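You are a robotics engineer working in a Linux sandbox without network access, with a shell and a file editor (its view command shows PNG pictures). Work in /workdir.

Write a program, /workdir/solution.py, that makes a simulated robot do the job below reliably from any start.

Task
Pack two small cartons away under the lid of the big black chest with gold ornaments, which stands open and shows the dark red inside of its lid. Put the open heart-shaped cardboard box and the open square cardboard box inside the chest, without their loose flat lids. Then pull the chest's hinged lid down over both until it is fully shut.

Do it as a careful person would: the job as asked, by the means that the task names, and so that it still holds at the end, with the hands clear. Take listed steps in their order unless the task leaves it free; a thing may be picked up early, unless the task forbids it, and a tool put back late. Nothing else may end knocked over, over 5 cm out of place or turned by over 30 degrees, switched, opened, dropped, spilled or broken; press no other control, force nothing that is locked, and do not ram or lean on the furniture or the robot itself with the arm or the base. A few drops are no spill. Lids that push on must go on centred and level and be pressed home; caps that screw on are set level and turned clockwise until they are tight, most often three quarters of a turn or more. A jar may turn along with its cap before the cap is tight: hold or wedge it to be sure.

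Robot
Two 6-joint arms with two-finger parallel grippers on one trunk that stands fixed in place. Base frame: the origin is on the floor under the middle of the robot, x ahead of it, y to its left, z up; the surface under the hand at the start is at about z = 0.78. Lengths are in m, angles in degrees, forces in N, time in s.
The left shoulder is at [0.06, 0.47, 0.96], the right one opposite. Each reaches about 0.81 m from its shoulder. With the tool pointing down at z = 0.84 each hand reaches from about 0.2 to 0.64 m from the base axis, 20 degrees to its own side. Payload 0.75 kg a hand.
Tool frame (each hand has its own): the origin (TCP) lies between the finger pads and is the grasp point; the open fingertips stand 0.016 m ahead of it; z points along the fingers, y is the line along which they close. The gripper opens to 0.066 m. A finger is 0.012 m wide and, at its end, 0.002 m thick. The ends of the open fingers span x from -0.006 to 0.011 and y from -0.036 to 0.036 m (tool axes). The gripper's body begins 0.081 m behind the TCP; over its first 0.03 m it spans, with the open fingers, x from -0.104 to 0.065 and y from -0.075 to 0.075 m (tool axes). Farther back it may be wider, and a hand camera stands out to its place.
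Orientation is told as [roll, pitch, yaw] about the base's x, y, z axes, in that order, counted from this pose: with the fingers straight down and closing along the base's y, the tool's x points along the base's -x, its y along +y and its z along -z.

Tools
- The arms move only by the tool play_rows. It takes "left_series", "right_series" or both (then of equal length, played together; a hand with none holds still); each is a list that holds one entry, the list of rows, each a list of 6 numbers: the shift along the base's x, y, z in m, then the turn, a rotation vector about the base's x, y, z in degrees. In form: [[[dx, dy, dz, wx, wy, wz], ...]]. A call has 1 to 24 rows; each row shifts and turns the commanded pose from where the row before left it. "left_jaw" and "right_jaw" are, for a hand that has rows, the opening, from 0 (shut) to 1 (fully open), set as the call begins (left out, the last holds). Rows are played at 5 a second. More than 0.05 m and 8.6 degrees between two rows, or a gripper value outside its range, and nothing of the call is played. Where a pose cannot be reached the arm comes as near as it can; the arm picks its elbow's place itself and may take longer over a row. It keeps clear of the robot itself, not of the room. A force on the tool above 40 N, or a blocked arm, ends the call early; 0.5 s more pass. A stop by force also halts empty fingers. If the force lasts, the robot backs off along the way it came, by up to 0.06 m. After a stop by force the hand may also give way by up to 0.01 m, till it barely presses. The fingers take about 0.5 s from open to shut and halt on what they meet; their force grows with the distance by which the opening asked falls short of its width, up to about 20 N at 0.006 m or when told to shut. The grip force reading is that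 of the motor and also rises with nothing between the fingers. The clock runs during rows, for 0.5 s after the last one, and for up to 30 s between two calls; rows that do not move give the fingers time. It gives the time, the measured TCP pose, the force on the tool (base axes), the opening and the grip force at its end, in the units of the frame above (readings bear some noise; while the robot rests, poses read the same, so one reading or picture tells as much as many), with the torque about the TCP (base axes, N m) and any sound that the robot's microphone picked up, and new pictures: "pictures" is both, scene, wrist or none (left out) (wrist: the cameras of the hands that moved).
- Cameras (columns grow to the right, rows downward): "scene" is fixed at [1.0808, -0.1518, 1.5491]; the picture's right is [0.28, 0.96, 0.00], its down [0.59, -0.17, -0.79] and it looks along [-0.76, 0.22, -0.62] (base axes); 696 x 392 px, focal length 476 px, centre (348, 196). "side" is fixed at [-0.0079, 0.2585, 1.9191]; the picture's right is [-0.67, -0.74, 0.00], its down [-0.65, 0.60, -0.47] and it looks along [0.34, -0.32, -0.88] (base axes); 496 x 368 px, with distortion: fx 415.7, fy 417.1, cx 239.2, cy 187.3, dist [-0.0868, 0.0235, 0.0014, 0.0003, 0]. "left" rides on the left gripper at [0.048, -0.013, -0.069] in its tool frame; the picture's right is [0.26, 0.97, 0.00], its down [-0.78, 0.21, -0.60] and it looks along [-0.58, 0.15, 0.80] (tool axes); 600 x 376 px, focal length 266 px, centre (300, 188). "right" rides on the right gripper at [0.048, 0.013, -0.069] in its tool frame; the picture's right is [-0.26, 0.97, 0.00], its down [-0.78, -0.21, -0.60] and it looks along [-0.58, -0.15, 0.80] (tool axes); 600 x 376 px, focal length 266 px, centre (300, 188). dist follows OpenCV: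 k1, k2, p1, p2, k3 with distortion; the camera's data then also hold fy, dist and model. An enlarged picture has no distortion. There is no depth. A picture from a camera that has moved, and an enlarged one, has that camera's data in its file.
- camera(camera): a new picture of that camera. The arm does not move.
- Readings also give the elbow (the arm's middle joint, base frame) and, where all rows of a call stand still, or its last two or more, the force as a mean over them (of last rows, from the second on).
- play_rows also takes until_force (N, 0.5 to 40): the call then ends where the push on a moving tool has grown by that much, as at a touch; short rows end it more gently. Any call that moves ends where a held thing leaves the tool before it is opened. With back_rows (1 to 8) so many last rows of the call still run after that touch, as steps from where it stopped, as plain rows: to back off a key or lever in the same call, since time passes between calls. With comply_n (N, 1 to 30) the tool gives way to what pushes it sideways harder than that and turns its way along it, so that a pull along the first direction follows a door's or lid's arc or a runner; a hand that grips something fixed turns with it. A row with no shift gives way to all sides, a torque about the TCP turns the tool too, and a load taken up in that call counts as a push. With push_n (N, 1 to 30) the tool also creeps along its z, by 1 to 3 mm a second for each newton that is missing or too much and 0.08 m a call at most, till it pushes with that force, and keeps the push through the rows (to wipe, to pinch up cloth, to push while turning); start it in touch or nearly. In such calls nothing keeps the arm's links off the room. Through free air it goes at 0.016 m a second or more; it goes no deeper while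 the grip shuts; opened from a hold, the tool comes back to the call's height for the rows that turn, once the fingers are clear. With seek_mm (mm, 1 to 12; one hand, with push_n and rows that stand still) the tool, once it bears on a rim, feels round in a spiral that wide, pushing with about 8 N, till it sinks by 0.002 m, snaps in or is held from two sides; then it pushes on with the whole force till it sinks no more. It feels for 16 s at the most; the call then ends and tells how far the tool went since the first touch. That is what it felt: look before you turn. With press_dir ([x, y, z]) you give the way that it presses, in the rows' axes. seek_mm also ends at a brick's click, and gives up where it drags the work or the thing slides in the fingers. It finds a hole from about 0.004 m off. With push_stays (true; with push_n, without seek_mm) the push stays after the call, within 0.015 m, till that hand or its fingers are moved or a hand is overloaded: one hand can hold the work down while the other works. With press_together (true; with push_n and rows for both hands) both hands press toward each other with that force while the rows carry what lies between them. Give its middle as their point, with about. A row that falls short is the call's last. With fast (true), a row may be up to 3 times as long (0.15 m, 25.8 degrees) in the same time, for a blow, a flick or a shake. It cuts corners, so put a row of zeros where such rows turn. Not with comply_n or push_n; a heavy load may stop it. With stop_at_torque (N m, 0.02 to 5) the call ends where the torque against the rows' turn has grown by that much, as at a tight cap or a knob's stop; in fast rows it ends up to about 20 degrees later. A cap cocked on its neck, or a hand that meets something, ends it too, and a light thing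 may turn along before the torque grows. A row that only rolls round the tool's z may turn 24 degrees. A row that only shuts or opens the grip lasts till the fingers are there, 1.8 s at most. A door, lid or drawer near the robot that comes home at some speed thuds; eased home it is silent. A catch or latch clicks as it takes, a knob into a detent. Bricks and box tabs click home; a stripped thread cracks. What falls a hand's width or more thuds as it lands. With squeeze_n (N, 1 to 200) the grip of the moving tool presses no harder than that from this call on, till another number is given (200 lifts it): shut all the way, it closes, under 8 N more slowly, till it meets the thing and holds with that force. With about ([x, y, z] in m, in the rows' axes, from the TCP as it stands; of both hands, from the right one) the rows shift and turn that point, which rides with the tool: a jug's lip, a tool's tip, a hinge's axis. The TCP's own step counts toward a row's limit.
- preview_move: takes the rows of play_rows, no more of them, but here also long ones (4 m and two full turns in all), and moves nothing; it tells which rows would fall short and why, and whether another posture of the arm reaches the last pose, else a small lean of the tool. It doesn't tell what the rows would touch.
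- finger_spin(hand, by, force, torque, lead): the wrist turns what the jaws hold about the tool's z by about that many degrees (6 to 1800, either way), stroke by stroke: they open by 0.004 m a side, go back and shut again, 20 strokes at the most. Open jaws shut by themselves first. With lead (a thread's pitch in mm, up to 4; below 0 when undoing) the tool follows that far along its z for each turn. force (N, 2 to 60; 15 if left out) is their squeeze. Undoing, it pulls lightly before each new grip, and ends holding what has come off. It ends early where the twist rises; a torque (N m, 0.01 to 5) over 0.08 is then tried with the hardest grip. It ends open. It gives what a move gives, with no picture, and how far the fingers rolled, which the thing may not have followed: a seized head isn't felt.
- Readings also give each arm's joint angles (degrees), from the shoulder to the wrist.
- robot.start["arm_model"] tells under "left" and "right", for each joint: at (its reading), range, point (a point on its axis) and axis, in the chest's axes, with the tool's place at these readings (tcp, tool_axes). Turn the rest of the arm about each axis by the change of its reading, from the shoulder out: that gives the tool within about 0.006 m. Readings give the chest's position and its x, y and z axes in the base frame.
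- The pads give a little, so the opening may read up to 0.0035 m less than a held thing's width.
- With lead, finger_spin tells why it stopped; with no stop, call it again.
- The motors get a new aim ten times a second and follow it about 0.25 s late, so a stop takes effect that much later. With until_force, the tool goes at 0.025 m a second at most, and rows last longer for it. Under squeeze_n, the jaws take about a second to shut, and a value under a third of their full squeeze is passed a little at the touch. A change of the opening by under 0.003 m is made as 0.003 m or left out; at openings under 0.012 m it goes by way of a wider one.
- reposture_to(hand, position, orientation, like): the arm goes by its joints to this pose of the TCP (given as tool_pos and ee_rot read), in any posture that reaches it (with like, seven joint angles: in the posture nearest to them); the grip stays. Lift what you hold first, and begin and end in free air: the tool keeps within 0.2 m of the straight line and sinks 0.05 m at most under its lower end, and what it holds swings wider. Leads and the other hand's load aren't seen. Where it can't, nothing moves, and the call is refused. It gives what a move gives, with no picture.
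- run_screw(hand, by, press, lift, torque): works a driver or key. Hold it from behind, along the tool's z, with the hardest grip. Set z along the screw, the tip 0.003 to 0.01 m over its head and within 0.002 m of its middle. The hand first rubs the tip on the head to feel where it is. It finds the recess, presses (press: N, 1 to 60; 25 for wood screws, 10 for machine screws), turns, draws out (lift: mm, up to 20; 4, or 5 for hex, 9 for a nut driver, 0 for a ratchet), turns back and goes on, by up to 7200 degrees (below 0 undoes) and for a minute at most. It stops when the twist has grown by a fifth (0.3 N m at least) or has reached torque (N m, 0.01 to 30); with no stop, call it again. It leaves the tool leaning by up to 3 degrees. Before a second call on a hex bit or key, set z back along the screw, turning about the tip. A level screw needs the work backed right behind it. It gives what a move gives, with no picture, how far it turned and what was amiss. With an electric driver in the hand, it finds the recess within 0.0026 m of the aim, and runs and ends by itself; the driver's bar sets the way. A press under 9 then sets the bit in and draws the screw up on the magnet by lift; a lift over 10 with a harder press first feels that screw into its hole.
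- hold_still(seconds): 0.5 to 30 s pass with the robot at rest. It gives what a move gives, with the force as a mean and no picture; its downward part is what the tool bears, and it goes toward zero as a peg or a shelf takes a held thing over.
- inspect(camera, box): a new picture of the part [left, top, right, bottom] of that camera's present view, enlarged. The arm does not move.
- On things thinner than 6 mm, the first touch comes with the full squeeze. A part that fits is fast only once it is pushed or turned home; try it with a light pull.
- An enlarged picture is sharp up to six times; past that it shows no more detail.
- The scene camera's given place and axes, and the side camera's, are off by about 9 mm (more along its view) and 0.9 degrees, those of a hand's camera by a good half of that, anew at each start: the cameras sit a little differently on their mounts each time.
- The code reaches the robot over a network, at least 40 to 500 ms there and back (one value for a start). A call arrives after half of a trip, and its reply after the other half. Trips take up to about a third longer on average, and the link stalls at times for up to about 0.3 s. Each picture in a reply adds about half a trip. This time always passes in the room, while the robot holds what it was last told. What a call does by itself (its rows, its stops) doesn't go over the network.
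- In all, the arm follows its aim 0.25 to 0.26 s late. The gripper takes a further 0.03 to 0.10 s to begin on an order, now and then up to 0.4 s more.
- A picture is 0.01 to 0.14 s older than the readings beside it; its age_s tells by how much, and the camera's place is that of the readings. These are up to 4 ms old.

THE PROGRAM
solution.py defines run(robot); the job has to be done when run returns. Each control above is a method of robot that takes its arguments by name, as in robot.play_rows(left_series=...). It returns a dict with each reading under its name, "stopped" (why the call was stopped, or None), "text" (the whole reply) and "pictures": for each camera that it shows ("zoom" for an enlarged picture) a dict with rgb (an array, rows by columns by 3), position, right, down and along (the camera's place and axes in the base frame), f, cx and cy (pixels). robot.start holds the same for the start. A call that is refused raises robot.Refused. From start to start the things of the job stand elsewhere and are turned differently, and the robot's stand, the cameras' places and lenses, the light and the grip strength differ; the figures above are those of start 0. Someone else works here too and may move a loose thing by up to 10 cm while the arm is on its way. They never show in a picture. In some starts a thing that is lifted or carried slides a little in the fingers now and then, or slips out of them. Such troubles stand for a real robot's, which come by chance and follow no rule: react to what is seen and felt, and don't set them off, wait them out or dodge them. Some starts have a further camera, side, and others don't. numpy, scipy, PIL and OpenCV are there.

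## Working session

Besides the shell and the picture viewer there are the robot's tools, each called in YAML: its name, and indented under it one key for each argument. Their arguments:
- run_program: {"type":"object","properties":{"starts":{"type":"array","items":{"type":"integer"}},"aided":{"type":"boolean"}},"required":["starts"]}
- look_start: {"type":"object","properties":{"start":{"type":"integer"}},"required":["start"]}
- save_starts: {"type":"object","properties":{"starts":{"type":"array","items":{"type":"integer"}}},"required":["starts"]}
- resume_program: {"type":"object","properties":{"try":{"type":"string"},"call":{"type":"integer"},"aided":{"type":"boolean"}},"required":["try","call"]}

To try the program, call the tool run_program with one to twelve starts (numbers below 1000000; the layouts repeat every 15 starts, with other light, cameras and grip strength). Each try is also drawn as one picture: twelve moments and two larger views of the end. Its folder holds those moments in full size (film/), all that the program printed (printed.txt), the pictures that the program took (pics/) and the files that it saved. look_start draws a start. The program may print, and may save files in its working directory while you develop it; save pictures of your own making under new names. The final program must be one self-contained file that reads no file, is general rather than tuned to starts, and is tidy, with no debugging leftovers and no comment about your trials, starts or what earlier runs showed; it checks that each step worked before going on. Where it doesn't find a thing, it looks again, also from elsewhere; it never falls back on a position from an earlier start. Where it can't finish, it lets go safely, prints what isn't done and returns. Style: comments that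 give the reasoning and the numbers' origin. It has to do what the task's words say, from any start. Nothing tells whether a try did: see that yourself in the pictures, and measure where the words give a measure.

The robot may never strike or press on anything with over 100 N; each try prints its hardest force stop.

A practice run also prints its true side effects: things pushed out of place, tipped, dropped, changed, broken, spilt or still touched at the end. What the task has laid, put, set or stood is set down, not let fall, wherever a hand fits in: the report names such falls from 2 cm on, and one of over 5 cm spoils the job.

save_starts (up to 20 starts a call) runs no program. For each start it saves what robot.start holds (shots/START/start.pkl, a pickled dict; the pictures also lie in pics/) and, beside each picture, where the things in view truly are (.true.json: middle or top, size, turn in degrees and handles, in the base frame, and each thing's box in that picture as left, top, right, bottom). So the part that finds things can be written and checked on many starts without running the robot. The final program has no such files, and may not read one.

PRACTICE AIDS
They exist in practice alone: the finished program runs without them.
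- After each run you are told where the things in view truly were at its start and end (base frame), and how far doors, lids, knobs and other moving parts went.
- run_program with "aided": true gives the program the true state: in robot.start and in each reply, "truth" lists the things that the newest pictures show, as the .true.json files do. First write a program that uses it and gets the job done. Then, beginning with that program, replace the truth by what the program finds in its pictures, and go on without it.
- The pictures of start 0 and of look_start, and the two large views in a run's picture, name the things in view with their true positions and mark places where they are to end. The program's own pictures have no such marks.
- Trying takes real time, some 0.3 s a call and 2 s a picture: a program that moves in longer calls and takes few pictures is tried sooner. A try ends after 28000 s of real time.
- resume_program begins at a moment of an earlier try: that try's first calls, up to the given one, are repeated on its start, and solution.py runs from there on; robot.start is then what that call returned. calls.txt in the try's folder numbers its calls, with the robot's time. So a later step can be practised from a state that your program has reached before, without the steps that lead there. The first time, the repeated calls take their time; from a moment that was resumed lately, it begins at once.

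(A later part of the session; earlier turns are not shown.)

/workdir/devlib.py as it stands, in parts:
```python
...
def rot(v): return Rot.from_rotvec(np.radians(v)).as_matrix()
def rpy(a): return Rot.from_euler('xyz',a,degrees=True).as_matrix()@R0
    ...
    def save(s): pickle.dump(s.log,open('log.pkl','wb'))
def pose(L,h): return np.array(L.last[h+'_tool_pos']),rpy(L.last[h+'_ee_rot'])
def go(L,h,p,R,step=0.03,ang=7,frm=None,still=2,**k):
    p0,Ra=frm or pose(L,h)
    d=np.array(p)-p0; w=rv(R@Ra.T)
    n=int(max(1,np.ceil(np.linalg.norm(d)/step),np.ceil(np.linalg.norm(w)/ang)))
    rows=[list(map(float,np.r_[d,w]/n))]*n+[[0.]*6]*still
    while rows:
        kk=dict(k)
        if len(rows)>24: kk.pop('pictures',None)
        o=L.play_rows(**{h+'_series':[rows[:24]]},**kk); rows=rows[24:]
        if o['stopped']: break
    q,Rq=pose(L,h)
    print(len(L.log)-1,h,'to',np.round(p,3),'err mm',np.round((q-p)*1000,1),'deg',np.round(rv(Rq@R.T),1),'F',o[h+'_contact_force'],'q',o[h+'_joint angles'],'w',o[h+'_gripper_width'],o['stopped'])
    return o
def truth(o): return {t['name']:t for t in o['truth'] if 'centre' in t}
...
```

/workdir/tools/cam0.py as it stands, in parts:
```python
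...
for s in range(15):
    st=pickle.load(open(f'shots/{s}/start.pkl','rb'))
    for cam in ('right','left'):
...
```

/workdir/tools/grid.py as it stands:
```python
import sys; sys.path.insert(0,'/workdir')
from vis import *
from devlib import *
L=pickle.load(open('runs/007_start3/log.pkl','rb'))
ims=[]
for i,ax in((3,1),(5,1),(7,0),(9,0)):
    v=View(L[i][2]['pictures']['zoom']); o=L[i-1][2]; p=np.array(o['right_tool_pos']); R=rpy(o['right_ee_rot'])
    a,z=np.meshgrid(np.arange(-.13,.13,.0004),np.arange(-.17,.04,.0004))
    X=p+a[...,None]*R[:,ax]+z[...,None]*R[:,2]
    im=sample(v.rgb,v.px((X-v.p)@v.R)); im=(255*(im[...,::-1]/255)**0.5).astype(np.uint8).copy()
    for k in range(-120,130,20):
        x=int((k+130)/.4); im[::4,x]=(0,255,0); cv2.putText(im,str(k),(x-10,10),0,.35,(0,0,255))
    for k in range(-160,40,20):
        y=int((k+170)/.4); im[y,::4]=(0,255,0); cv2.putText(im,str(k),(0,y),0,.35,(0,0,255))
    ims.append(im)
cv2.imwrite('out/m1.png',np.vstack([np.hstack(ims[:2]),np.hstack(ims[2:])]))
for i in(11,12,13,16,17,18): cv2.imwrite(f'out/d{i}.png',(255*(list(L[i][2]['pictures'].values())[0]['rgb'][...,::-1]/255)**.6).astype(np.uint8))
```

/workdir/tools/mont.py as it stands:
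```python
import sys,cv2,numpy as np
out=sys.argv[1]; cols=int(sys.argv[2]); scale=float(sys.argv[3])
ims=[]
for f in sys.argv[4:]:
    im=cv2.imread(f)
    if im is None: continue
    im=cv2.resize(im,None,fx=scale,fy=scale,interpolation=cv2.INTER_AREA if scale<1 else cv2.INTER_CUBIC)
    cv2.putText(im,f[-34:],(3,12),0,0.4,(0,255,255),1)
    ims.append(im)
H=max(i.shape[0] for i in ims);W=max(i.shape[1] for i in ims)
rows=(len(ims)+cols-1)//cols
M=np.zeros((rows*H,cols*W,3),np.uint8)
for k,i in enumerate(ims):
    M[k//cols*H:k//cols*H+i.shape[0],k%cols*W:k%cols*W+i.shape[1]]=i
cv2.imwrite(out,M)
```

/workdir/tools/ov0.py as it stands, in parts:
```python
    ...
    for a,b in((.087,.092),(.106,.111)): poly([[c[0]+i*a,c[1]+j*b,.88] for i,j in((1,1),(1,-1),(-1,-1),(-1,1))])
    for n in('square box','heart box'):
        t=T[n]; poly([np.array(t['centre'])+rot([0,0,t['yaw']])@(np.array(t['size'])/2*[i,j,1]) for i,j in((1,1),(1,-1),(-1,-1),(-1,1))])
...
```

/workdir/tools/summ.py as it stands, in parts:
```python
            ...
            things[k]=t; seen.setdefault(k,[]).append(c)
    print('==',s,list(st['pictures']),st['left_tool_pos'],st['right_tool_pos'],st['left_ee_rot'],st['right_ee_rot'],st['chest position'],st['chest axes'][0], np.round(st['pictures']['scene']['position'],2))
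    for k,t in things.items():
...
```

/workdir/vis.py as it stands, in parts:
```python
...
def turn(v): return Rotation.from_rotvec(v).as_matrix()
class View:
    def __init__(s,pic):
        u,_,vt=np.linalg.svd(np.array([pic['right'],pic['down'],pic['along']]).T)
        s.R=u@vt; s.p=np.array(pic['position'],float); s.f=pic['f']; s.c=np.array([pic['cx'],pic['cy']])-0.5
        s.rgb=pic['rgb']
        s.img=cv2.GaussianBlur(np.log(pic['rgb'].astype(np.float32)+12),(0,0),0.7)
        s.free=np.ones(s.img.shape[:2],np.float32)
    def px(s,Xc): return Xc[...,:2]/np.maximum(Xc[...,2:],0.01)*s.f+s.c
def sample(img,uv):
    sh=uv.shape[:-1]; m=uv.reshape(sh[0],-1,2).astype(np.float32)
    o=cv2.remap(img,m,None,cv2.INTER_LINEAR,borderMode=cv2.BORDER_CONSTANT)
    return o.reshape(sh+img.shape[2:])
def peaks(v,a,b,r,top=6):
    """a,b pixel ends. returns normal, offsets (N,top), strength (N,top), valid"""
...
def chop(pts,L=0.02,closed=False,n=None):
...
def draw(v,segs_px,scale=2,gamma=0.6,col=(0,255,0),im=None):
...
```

View /workdir/out/m1.png

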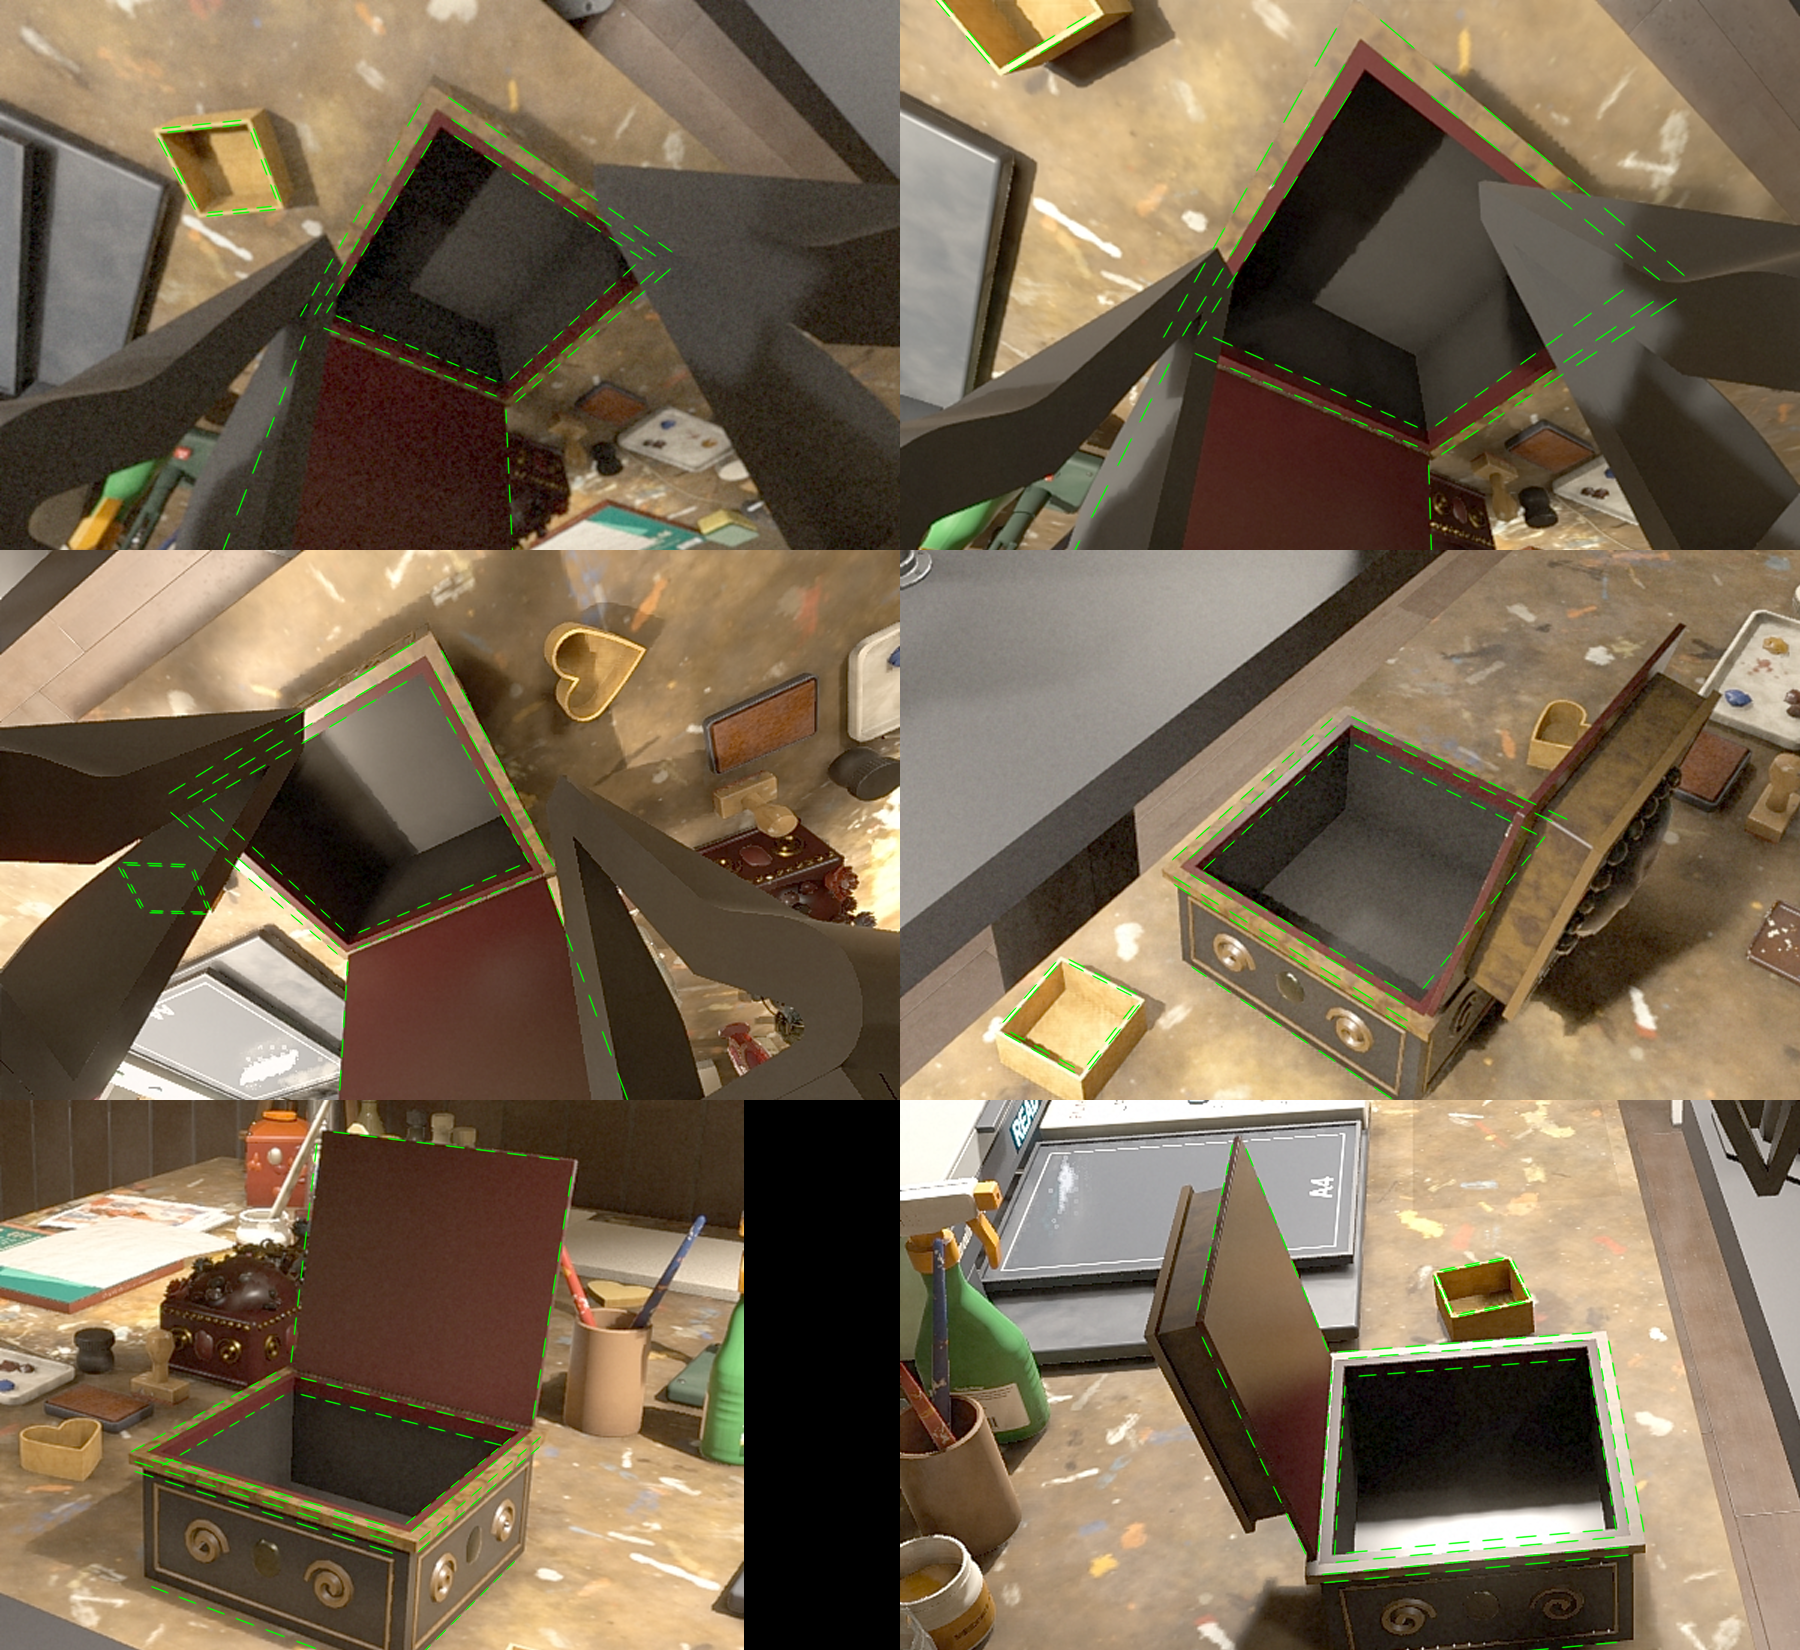

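View /workdir/out/m2.png

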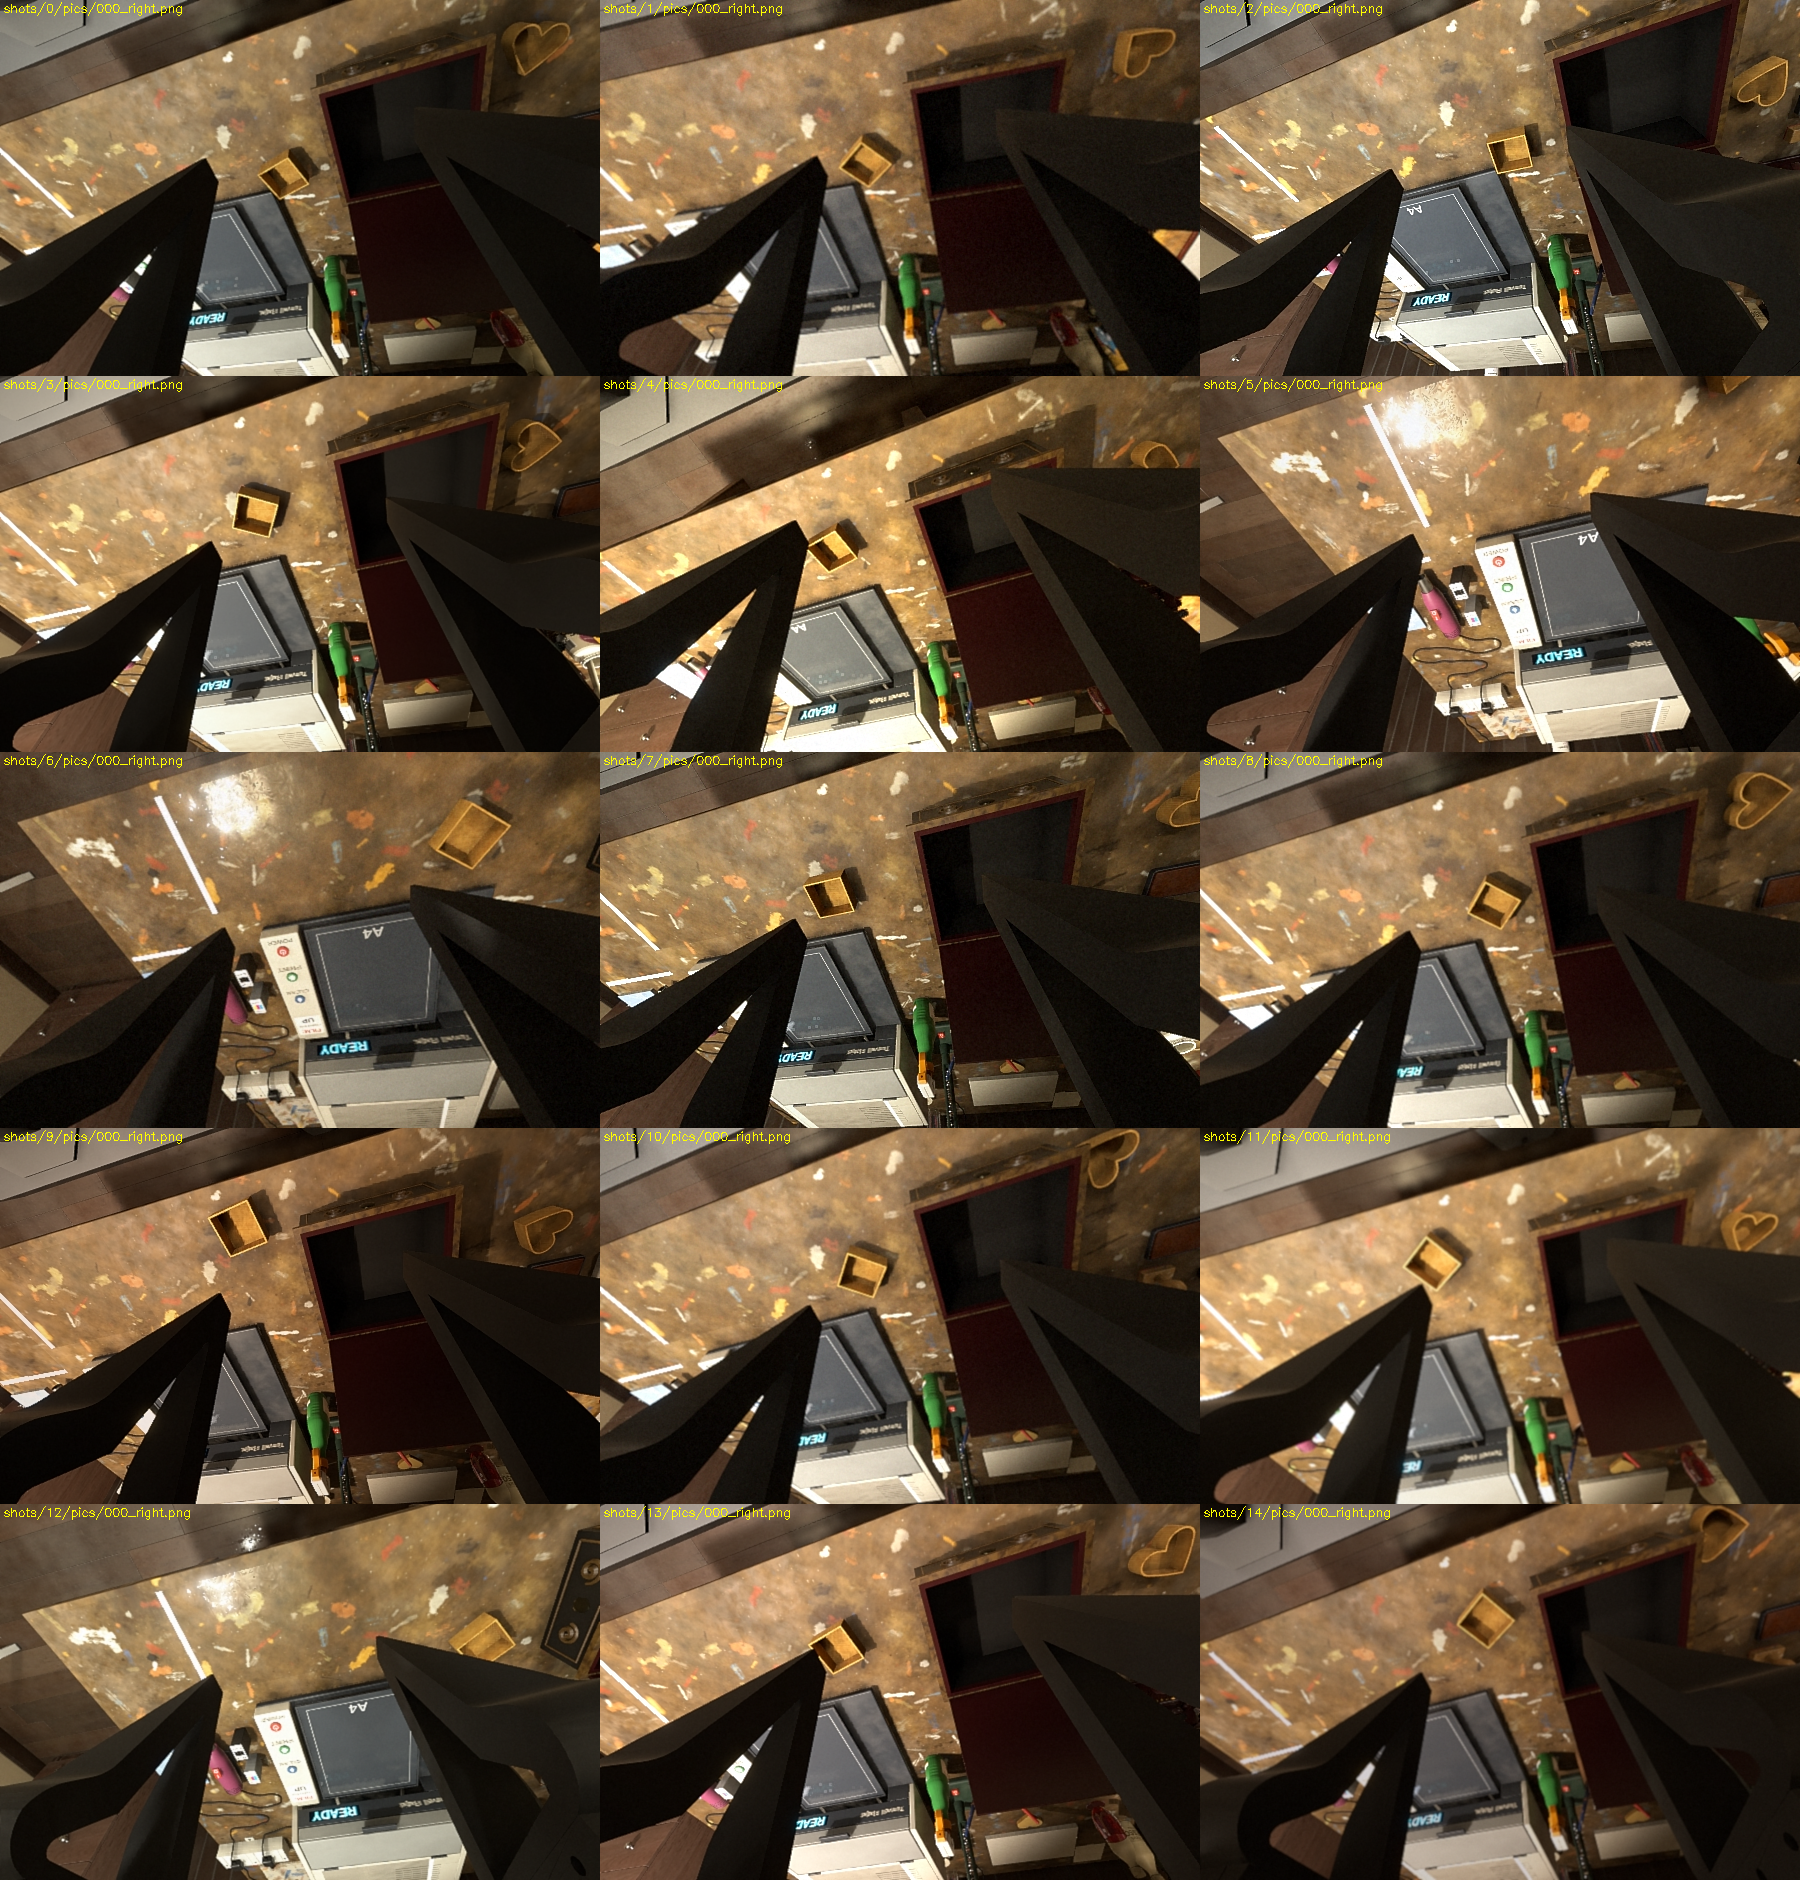

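```bash
cd /workdir; sed -i 's/(9,0))/(10,0))/; s/(11,12,13,16,17,18)/(12,13,14,17,18,19)/' tools/grid.py; rm out/m1.png out/m2.png; python3 tools/grid.py && cd out && python3 ../tools/mont.py m2.png 3 0.8 d12.png d13.png d14.png d17.png d18.png d19.png
```

```text
(no output)
```

View /workdir/out/m1.png

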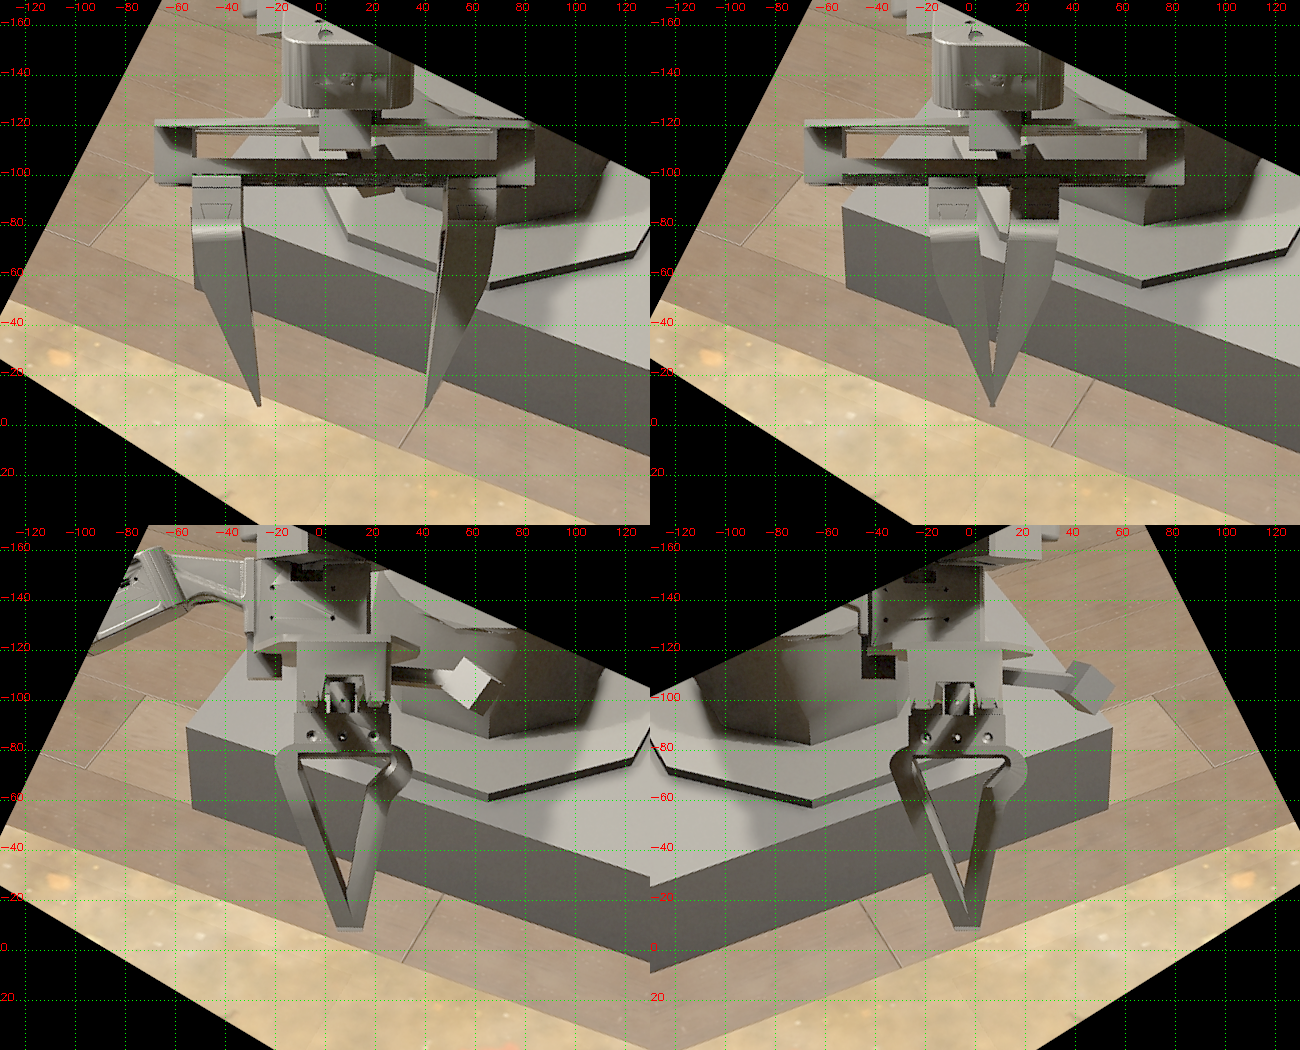

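View /workdir/out/m2.png

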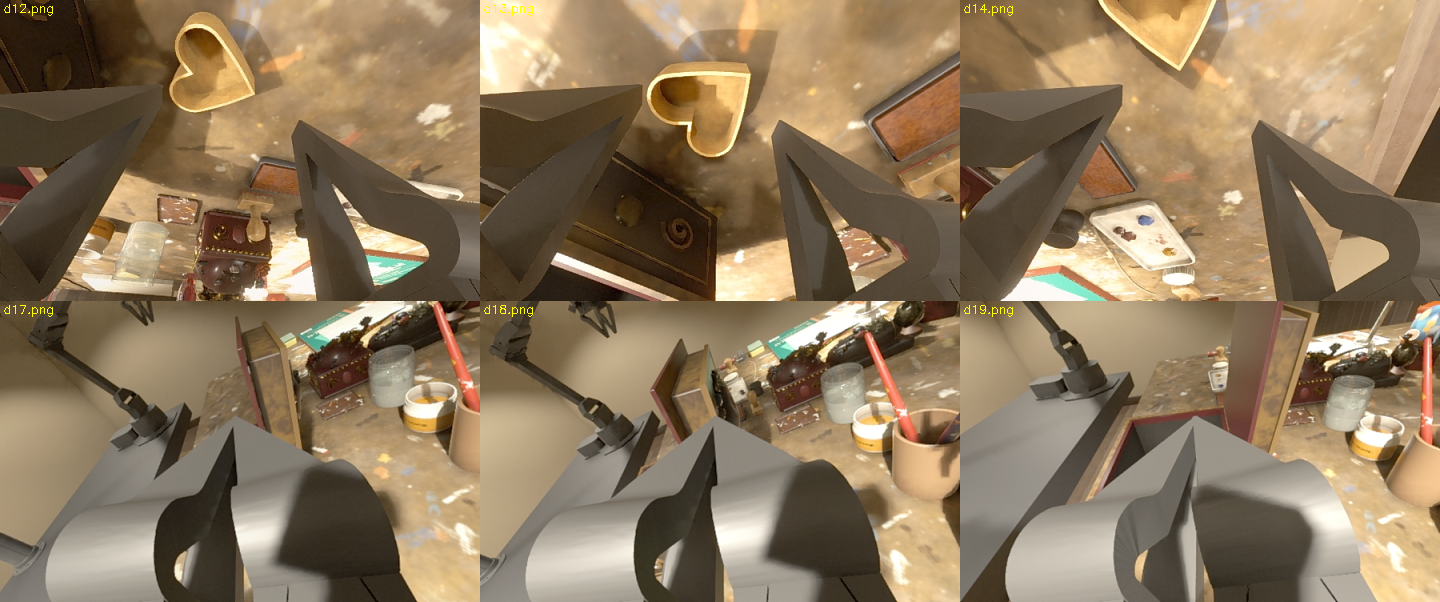

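```bash
cd /workdir; cat > tools/fingerfit.py <<'E'
import sys; sys.path.insert(0,'/workdir')
from vis import *
from devlib import *
L=pickle.load(open('runs/006_start9/log.pkl','rb'))
for i in (1,5,12,21,32,45,56):
    o=L[i][2]; p=o['pictures']['right']; Rt=rpy(o['right_ee_rot'])
    print(np.round(Rt.T@(p['position']-o['right_tool_pos'])*1000,1),np.round(Rt.T@p['along'],3),np.round(Rt.T@p['right'],3))
names='xa ya zt xb sx1 sy1 sx2 sy2 w0'.split()
D0=np.array([.005,.001,.008,-.005,.34,.52,-.34,.087,0])
def model(D,w):
    xa,ya,zt,xb,sx1,sy1,sx2,sy2,w0=D; S=[]
    for s in(-1,1):
        m=np.array([1,s,1]); h=w/2+w0
        A=np.array([xa,h+ya,zt]); B=np.array([xb,h,zt])
        S.append(chop([A*m,(A+0.03*np.array([sx1,sy1,-1]))*m],n=6))
        if w>0.035:
            S.append(chop([B*m,(B+0.03*np.array([sx2,sy2,-1]))*m],n=6))
            S.append(chop([np.array([xa,h,zt])*m,B*m],n=2))
    return np.concatenate(S)
V=[];C={}
def add(o,h,key):
    v=View(o['pictures'][h]); Rt=rpy(o[h+'_ee_rot']); v.R=Rt.T@v.R; v.p=Rt.T@(v.p-o[h+'_tool_pos']); v.w=o[h+'_gripper_width']; v.key=key; C.setdefault(key,np.zeros(6)); V.append(v)
    v.img=cv2.GaussianBlur(v.rgb.astype(np.float32)/100,(0,0),0.7)
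for s in range(15):
    st=pickle.load(open(f'shots/{s}/start.pkl','rb'))
    for h in('left','right'): add(st,h,(s,h))
for i in(1,5,56): add(L[i][2],'right',(9,'right'))
L=pickle.load(open('runs/007_start3/log.pkl','rb'))
for i in(12,13,14): add(L[i][2],'left',(3,'left'))
for i in(17,18): add(L[i][2],'right',(3,'right'))
L=pickle.load(open('runs/004_start13/log.pkl','rb'))
add(L[2][2],'left',(13,'left'))
def segs(v,D,x): return v.px((model(D,v.w)-v.p-x[3:])@(turn(x[:3])@v.R))
rng=np.random.default_rng(0)
def fit(v,D,x,sig,r,tol):
    P=segs(v,D,x); n,off,st,ok=peaks(v,P[:,0],P[:,1],r)
    J=np.stack([((segs(v,D,x+e*1e-5)-P).mean(1)*n).sum(1)/1e-5 for e in np.eye(6)],1)*sig
    w=st**2/(st**2+0.15**2); gd=np.arange(-r,r+.1,.5)
    tab=(w[:,:,None]*np.exp(-(gd-off[:,:,None])**2/2/tol**2)).max(1)
    H=rng.normal(size=(20000,6)); H[0]=0
    for it in range(5):
        sc=tab[np.arange(len(P)),np.clip(np.round((H@J.T+r)*2).astype(int),0,len(gd)-1)].sum(1)-0.3*(H**2).sum(1)
        b=H[np.argsort(-sc)[:40]]; H=np.vstack([b,np.repeat(b,100,0)+rng.normal(size=(4000,6))*0.3*0.6**it])
    return x+b[0]*sig
D=D0.copy(); keys=list(C)
for outer in range(3):
  for k in keys:
    v=[v for v in V if v.key==k][0]
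    C[k]=fit(v,D,np.zeros(6),np.r_[[.005]*3,[.004]*3],50,3.0-outer*0.7)
  for it in range(4):
    obs=[]
    for v in V:
        P=segs(v,D,C[v.key]); n,off,st,ok=peaks(v,P[:,0],P[:,1],8)
        w=st**2/(st**2+0.15**2)*np.exp(-off**2/2/4.0**2); i=w.argmax(1); ar=np.arange(len(i))
        obs.append((n,(P.mean(1)*n).sum(1)+off[ar,i],np.sqrt(w[ar,i])))
    for j in range(3):
        A=np.zeros((len(D)+6*len(C),)*2); B=np.zeros(len(A))
        for v,(n,y,w) in zip(V,obs):
            m=keys.index(v.key); x=C[v.key]
            f=lambda D,x:(segs(v,D,x).mean(1)*n).sum(1)
            f0=f(D,x); J=np.stack([(f(D+e*1e-6,x)-f0)/1e-6 for e in np.eye(len(D))]+[(f(D,x+e*1e-6)-f0)/1e-6 for e in np.eye(6)],1)
            r=y-f0; ww=w**2/(1+r**2/1.0**2)*2; ix=np.r_[np.arange(len(D)),len(D)+6*m+np.arange(6)]
            A[np.ix_(ix,ix)]+=J.T@(J*ww[:,None]); B[ix]+=J.T@(r*ww); v.rms=np.sqrt((ww*r**2).sum()/ww.sum()); v.n=ww.sum()/2
        sg=np.r_[.003,.003,.01,.003,.1,.1,.1,.1,.002,np.tile(np.r_[[.005]*3,[.003]*3],len(C))]
        cur=np.r_[D-D0,np.concatenate([C[k] for k in keys])]
        dx=np.linalg.solve(A+np.diag(1/sg**2),B-cur/sg**2); D=D+dx[:len(D)]
        for m,k in enumerate(keys): C[k]=C[k]+dx[len(D)+6*m:][:6]
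  print({k:float(round(x*1000,1)) for k,x in zip(names,D)})
for v in V: print(v.key,v.w,np.round(np.degrees(C[v.key][:3]),1),np.round(C[v.key][3:]*1000,1),round(v.rms,2),int(v.n),end=' | ')
X=np.array(list(C.values())); print(np.degrees(X[:,:3].std(0)),X[:,3:].std(0))
ims=[draw(v,segs(v,D,C[v.key]),1.5)[50:400,150:750] for v in (V[0],V[11],V[9],V[31],V[33],V[36])]
cv2.imwrite('out/m1.png',np.vstack([np.hstack(ims[i:i+3]) for i in range(0,6,3)]))
E
rm out/m1.png; time python3 tools/fingerfit.py
```

```text
[ 46.9  13.6 -69.4] [-0.577 -0.152  0.802] [-0.255  0.967 -0.   ]
[ 46.8  13.5 -69.5] [-0.577 -0.153  0.802] [-0.256  0.967  0.   ]
[ 47.   13.7 -69.4] [-0.577 -0.153  0.802] [-0.256  0.967  0.   ]
[ 47.   13.7 -69.6] [-0.577 -0.153  0.803] [-0.256  0.967 -0.   ]
[ 48.1  13.6 -68.3] [-0.576 -0.153  0.803] [-0.256  0.967 -0.   ]
[ 47.   12.7 -68.6] [-0.576 -0.152  0.803] [-0.256  0.967 -0.   ]
[ 46.9  12.7 -69.7] [-0.577 -0.152  0.802] [-0.255  0.967 -0.001]
{'xa': 8.1, 'ya': -0.3, 'zt': 14.3, 'xb': -2.2, 'sx1': 201.6, 'sy1': 442.7, 'sx2': -331.5, 'sy2': 83.8, 'w0': -0.3}
{'xa': 8.1, 'ya': -0.1, 'zt': 14.4, 'xb': -2.2, 'sx1': 202.0, 'sy1': 442.5, 'sx2': -328.1, 'sy2': 82.1, 'w0': -0.4}
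{'xa': 8.0, 'ya': -0.2, 'zt': 14.6, 'xb': -2.3, 'sx1': 202.7, 'sy1': 441.3, 'sx2': -329.5, 'sy2': 83.0, 'w0': -0.4}
(0, 'left') 0.066 [ 0.2  0.  -0.3] [ 4.9 -1.5 -4.3] 0.33 15 | (0, 'right') 0.066 [-0.1  0.   0.1] [-3.6 -1.9  2. ] 0.39 11 | (1, 'left') 0.066 [ 0.  -0.1 -0.1] [ 0.1 -1.7 -6.6] 0.25 12 | (1, 'right') 0.066 [-0.1 -0.   0.1] [-0.  -2.  -2.4] 0.22 14 | (2, 'left') 0.066 [ 0.3  0.  -0.4] [ 2.7 -3.6  1.4] 0.24 15 | (2, 'right') 0.066 [-0.3 -0.1  0.3] [ 0.3  8.4 -1.1] 0.32 20 | (3, 'left') 0.066 [ 0.1 -0.1 -0.4] [ 0.4  4.6 -8.2] 0.57 13 | (3, 'right') 0.066 [ 0.2 -0.1 -0.2] [ 2.1  1.6 -1.4] 0.52 14 | (4, 'left') 0.0661 [ 0.1  0.1 -0.4] [2.5 5.1 4. ] 0.25 18 | (4, 'right') 0.0661 [-0.1 -0.2  0.3] [-7.7 -1.1  2. ] 0.25 17 | (5, 'left') 0.066 [ 0.2 -0.1 -0.4] [-3.3 -0.2  0.2] 0.34 14 | (5, 'right') 0.066 [ 0.3  0.1 -0.4] [-0.6 -0.4 -3. ] 0.18 24 | (6, 'left') 0.0659 [-0.2 -0.1  0.4] [-2.5 -1.7 -0.2] 0.28 15 | (6, 'right') 0.0659 [ 0.1  0.2 -0. ] [ 5.6 -4.5  3.8] 0.16 22 | (7, 'left') 0.0661 [ 0.2 -0.2 -0. ] [-7.6 -3.8  2.3] 0.47 10 | (7, 'right') 0.0661 [-0.1  0.1 -0. ] [-2.3  3.5  3.6] 0.14 16 | (8, 'left') 0.0659 [ 0.2  0.2 -0.4] [2.  2.  0.7] 0.36 13 | (8, 'right') 0.0659 [-0.1  0.2  0.1] [2.2 0.5 5.9] 0.19 15 | (9, 'left') 0.0661 [ 0.  -0.  -0.1] [-6.1  0.5  6.2] 0.23 14 | (9, 'right') 0.0661 [ 0.4  0.2 -0. ] [ 2.8 -4.   0.7] 0.34 14 | (10, 'left') 0.0661 [-0.1  0.   0.1] [-1.7 -0.6 -2.1] 0.19 16 | (10, 'right') 0.0661 [-0.1  0.2  0.2] [ 2.7 -2.3  6.5] 0.21 16 | (11, 'left') 0.0659 [ 0.2 -0.1 -0.4] [-2.3  0.4 -5.1] 0.27 15 | (11, 'right') 0.0659 [ 0.2 -0.   0. ] [-0.6 -5.8 -0.2] 0.25 14 | (12, 'left') 0.0659 [-0.  -0.2  0.1] [-4.3  0.4  5.5] 0.41 15 | (12, 'right') 0.0659 [-0. -0. -0.] [ 7.7  4.8 -6.1] 0.15 23 | (13, 'left') 0.066 [-0.   0.1 -0.2] [ 2.   3.  -3.4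] 0.2 14 | (13, 'right') 0.066 [-0.1 -0.   0.3] [-6.9 -4.9  2.7] 0.18 17 | (14, 'left') 0.0661 [-0.1 -0.2  0.1] [-0.3  1.3  0.6] 0.42 13 | (14, 'right') 0.0661 [ 0.1  0.  -0.1] [ 6.2 -1.  -4.7] 0.31 13 | (9, 'right') 0.04 [ 0.4  0.2 -0. ] [ 2.8 -4.   0.7] 0.42 19 | (9, 'right') 0.04 [ 0.4  0.2 -0. ] [ 2.8 -4.   0.7] 0.31 20 | (9, 'right') 0.0202 [ 0.4  0.2 -0. ] [ 2.8 -4.   0.7] 0.55 7 | (3, 'left') 0.066 [ 0.1 -0.1 -0.4] [ 0.4  4.6 -8.2] 0.34 11 | (3, 'left') 0.066 [ 0.1 -0.1 -0.4] [ 0.4  4.6 -8.2] 1.07 9 | (3, 'left') 0.066 [ 0.1 -0.1 -0.4] [ 0.4  4.6 -8.2] 0.89 12 | (3, 'right') 0.0 [ 0.2 -0.1 -0.2] [ 2.1  1.6 -1.4] 0.68 3 | (3, 'right') 0.0 [ 0.2 -0.1 -0.2] [ 2.1  1.6 -1.4] 0.28 7 | (13, 'left') 0.0 [-0.   0.1 -0.2] [ 2.   3.  -3.4] 0.14 6 | [0.16474045 0.10972289 0.24468367] [0.00392094 0.00323905 0.00392612]
real	0m4.135s
user	0m5.289s
sys	0m0.367s
```

View /workdir/out/m1.png

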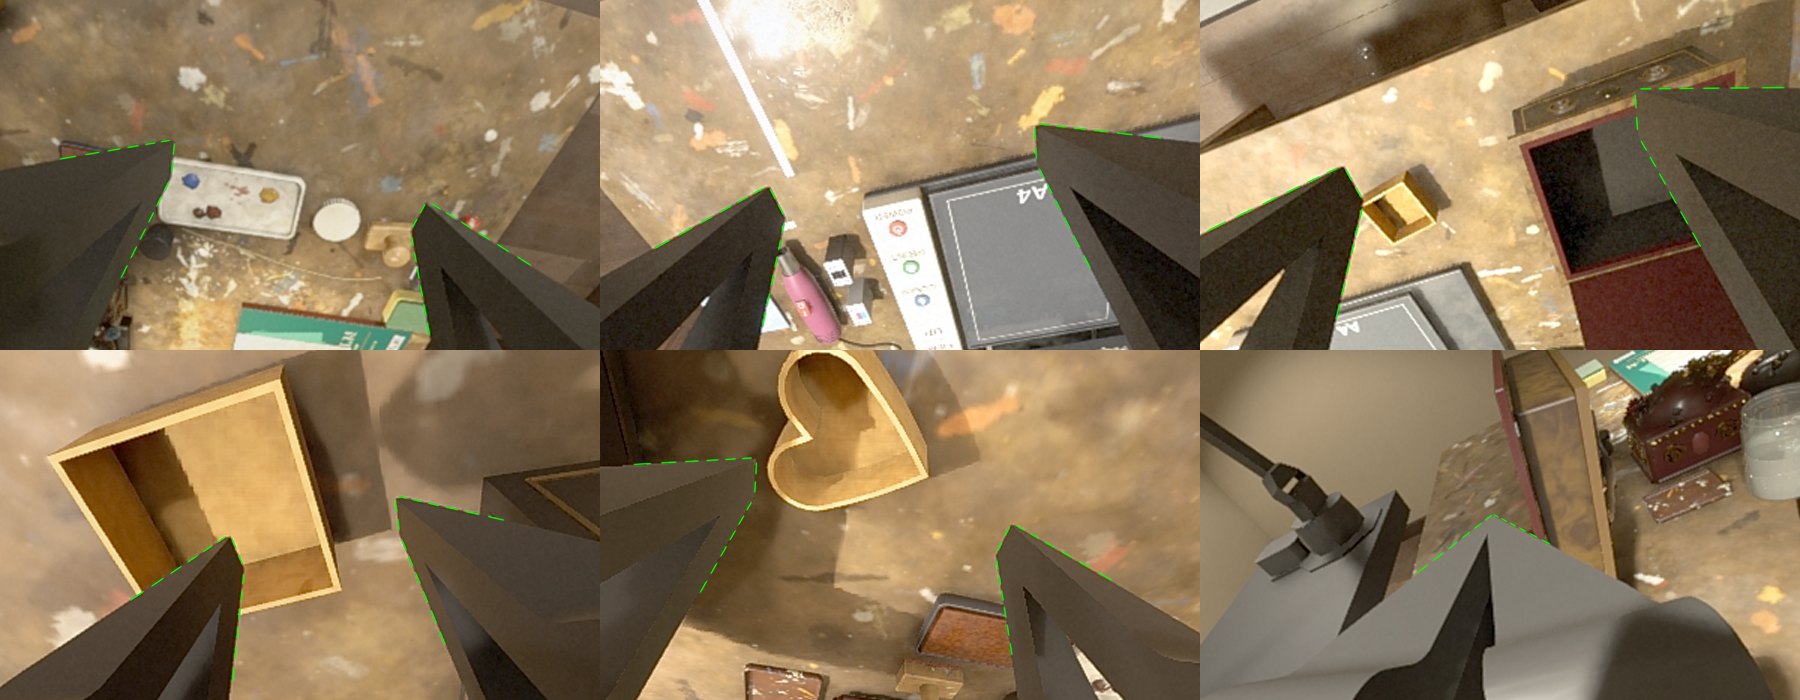

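```bash
cd /workdir; cat > tools/heart.py <<'E'
import sys; sys.path.insert(0,'/workdir')
from vis import *
from devlib import *
L=pickle.load(open('runs/007_start3/log.pkl','rb')); t=truth(L[0][2])['heart box']
ims=[]
for i in(12,13):
    o=L[i][2]; v=View(o['pictures']['left']); Rt=rpy(o['left_ee_rot']); p=np.array(o['left_tool_pos'])
    E=rot([1.9,-.5,1.4]); v.p=p+E@(v.p-p+Rt@[.0004,.0046,-.0082]); v.R=E@v.R
    a,b=np.meshgrid(np.arange(-.05,.05,.000125),np.arange(.05,-.05,-.000125))
    X=np.stack([a,b,0*a+.014],-1)@rot([0,0,t['yaw']]).T+t['centre']
    im=sample(v.rgb,v.px((X-v.p)@v.R))[...,::-1].copy()
    for k in range(-40,50,10):
        x=(k+50)*8; im[::4,x]=(0,255,0); cv2.putText(im,str(k),(x-10,10),0,.35,(0,0,255)); y=(50-k)*8; im[y,::4]=(0,255,0); cv2.putText(im,str(k),(0,y),0,.35,(0,0,255))
    ims.append(im)
cv2.imwrite('out/m1.png',np.hstack(ims))
E
rm out/m1.png; python3 tools/heart.py
```

```text
(no output)
```

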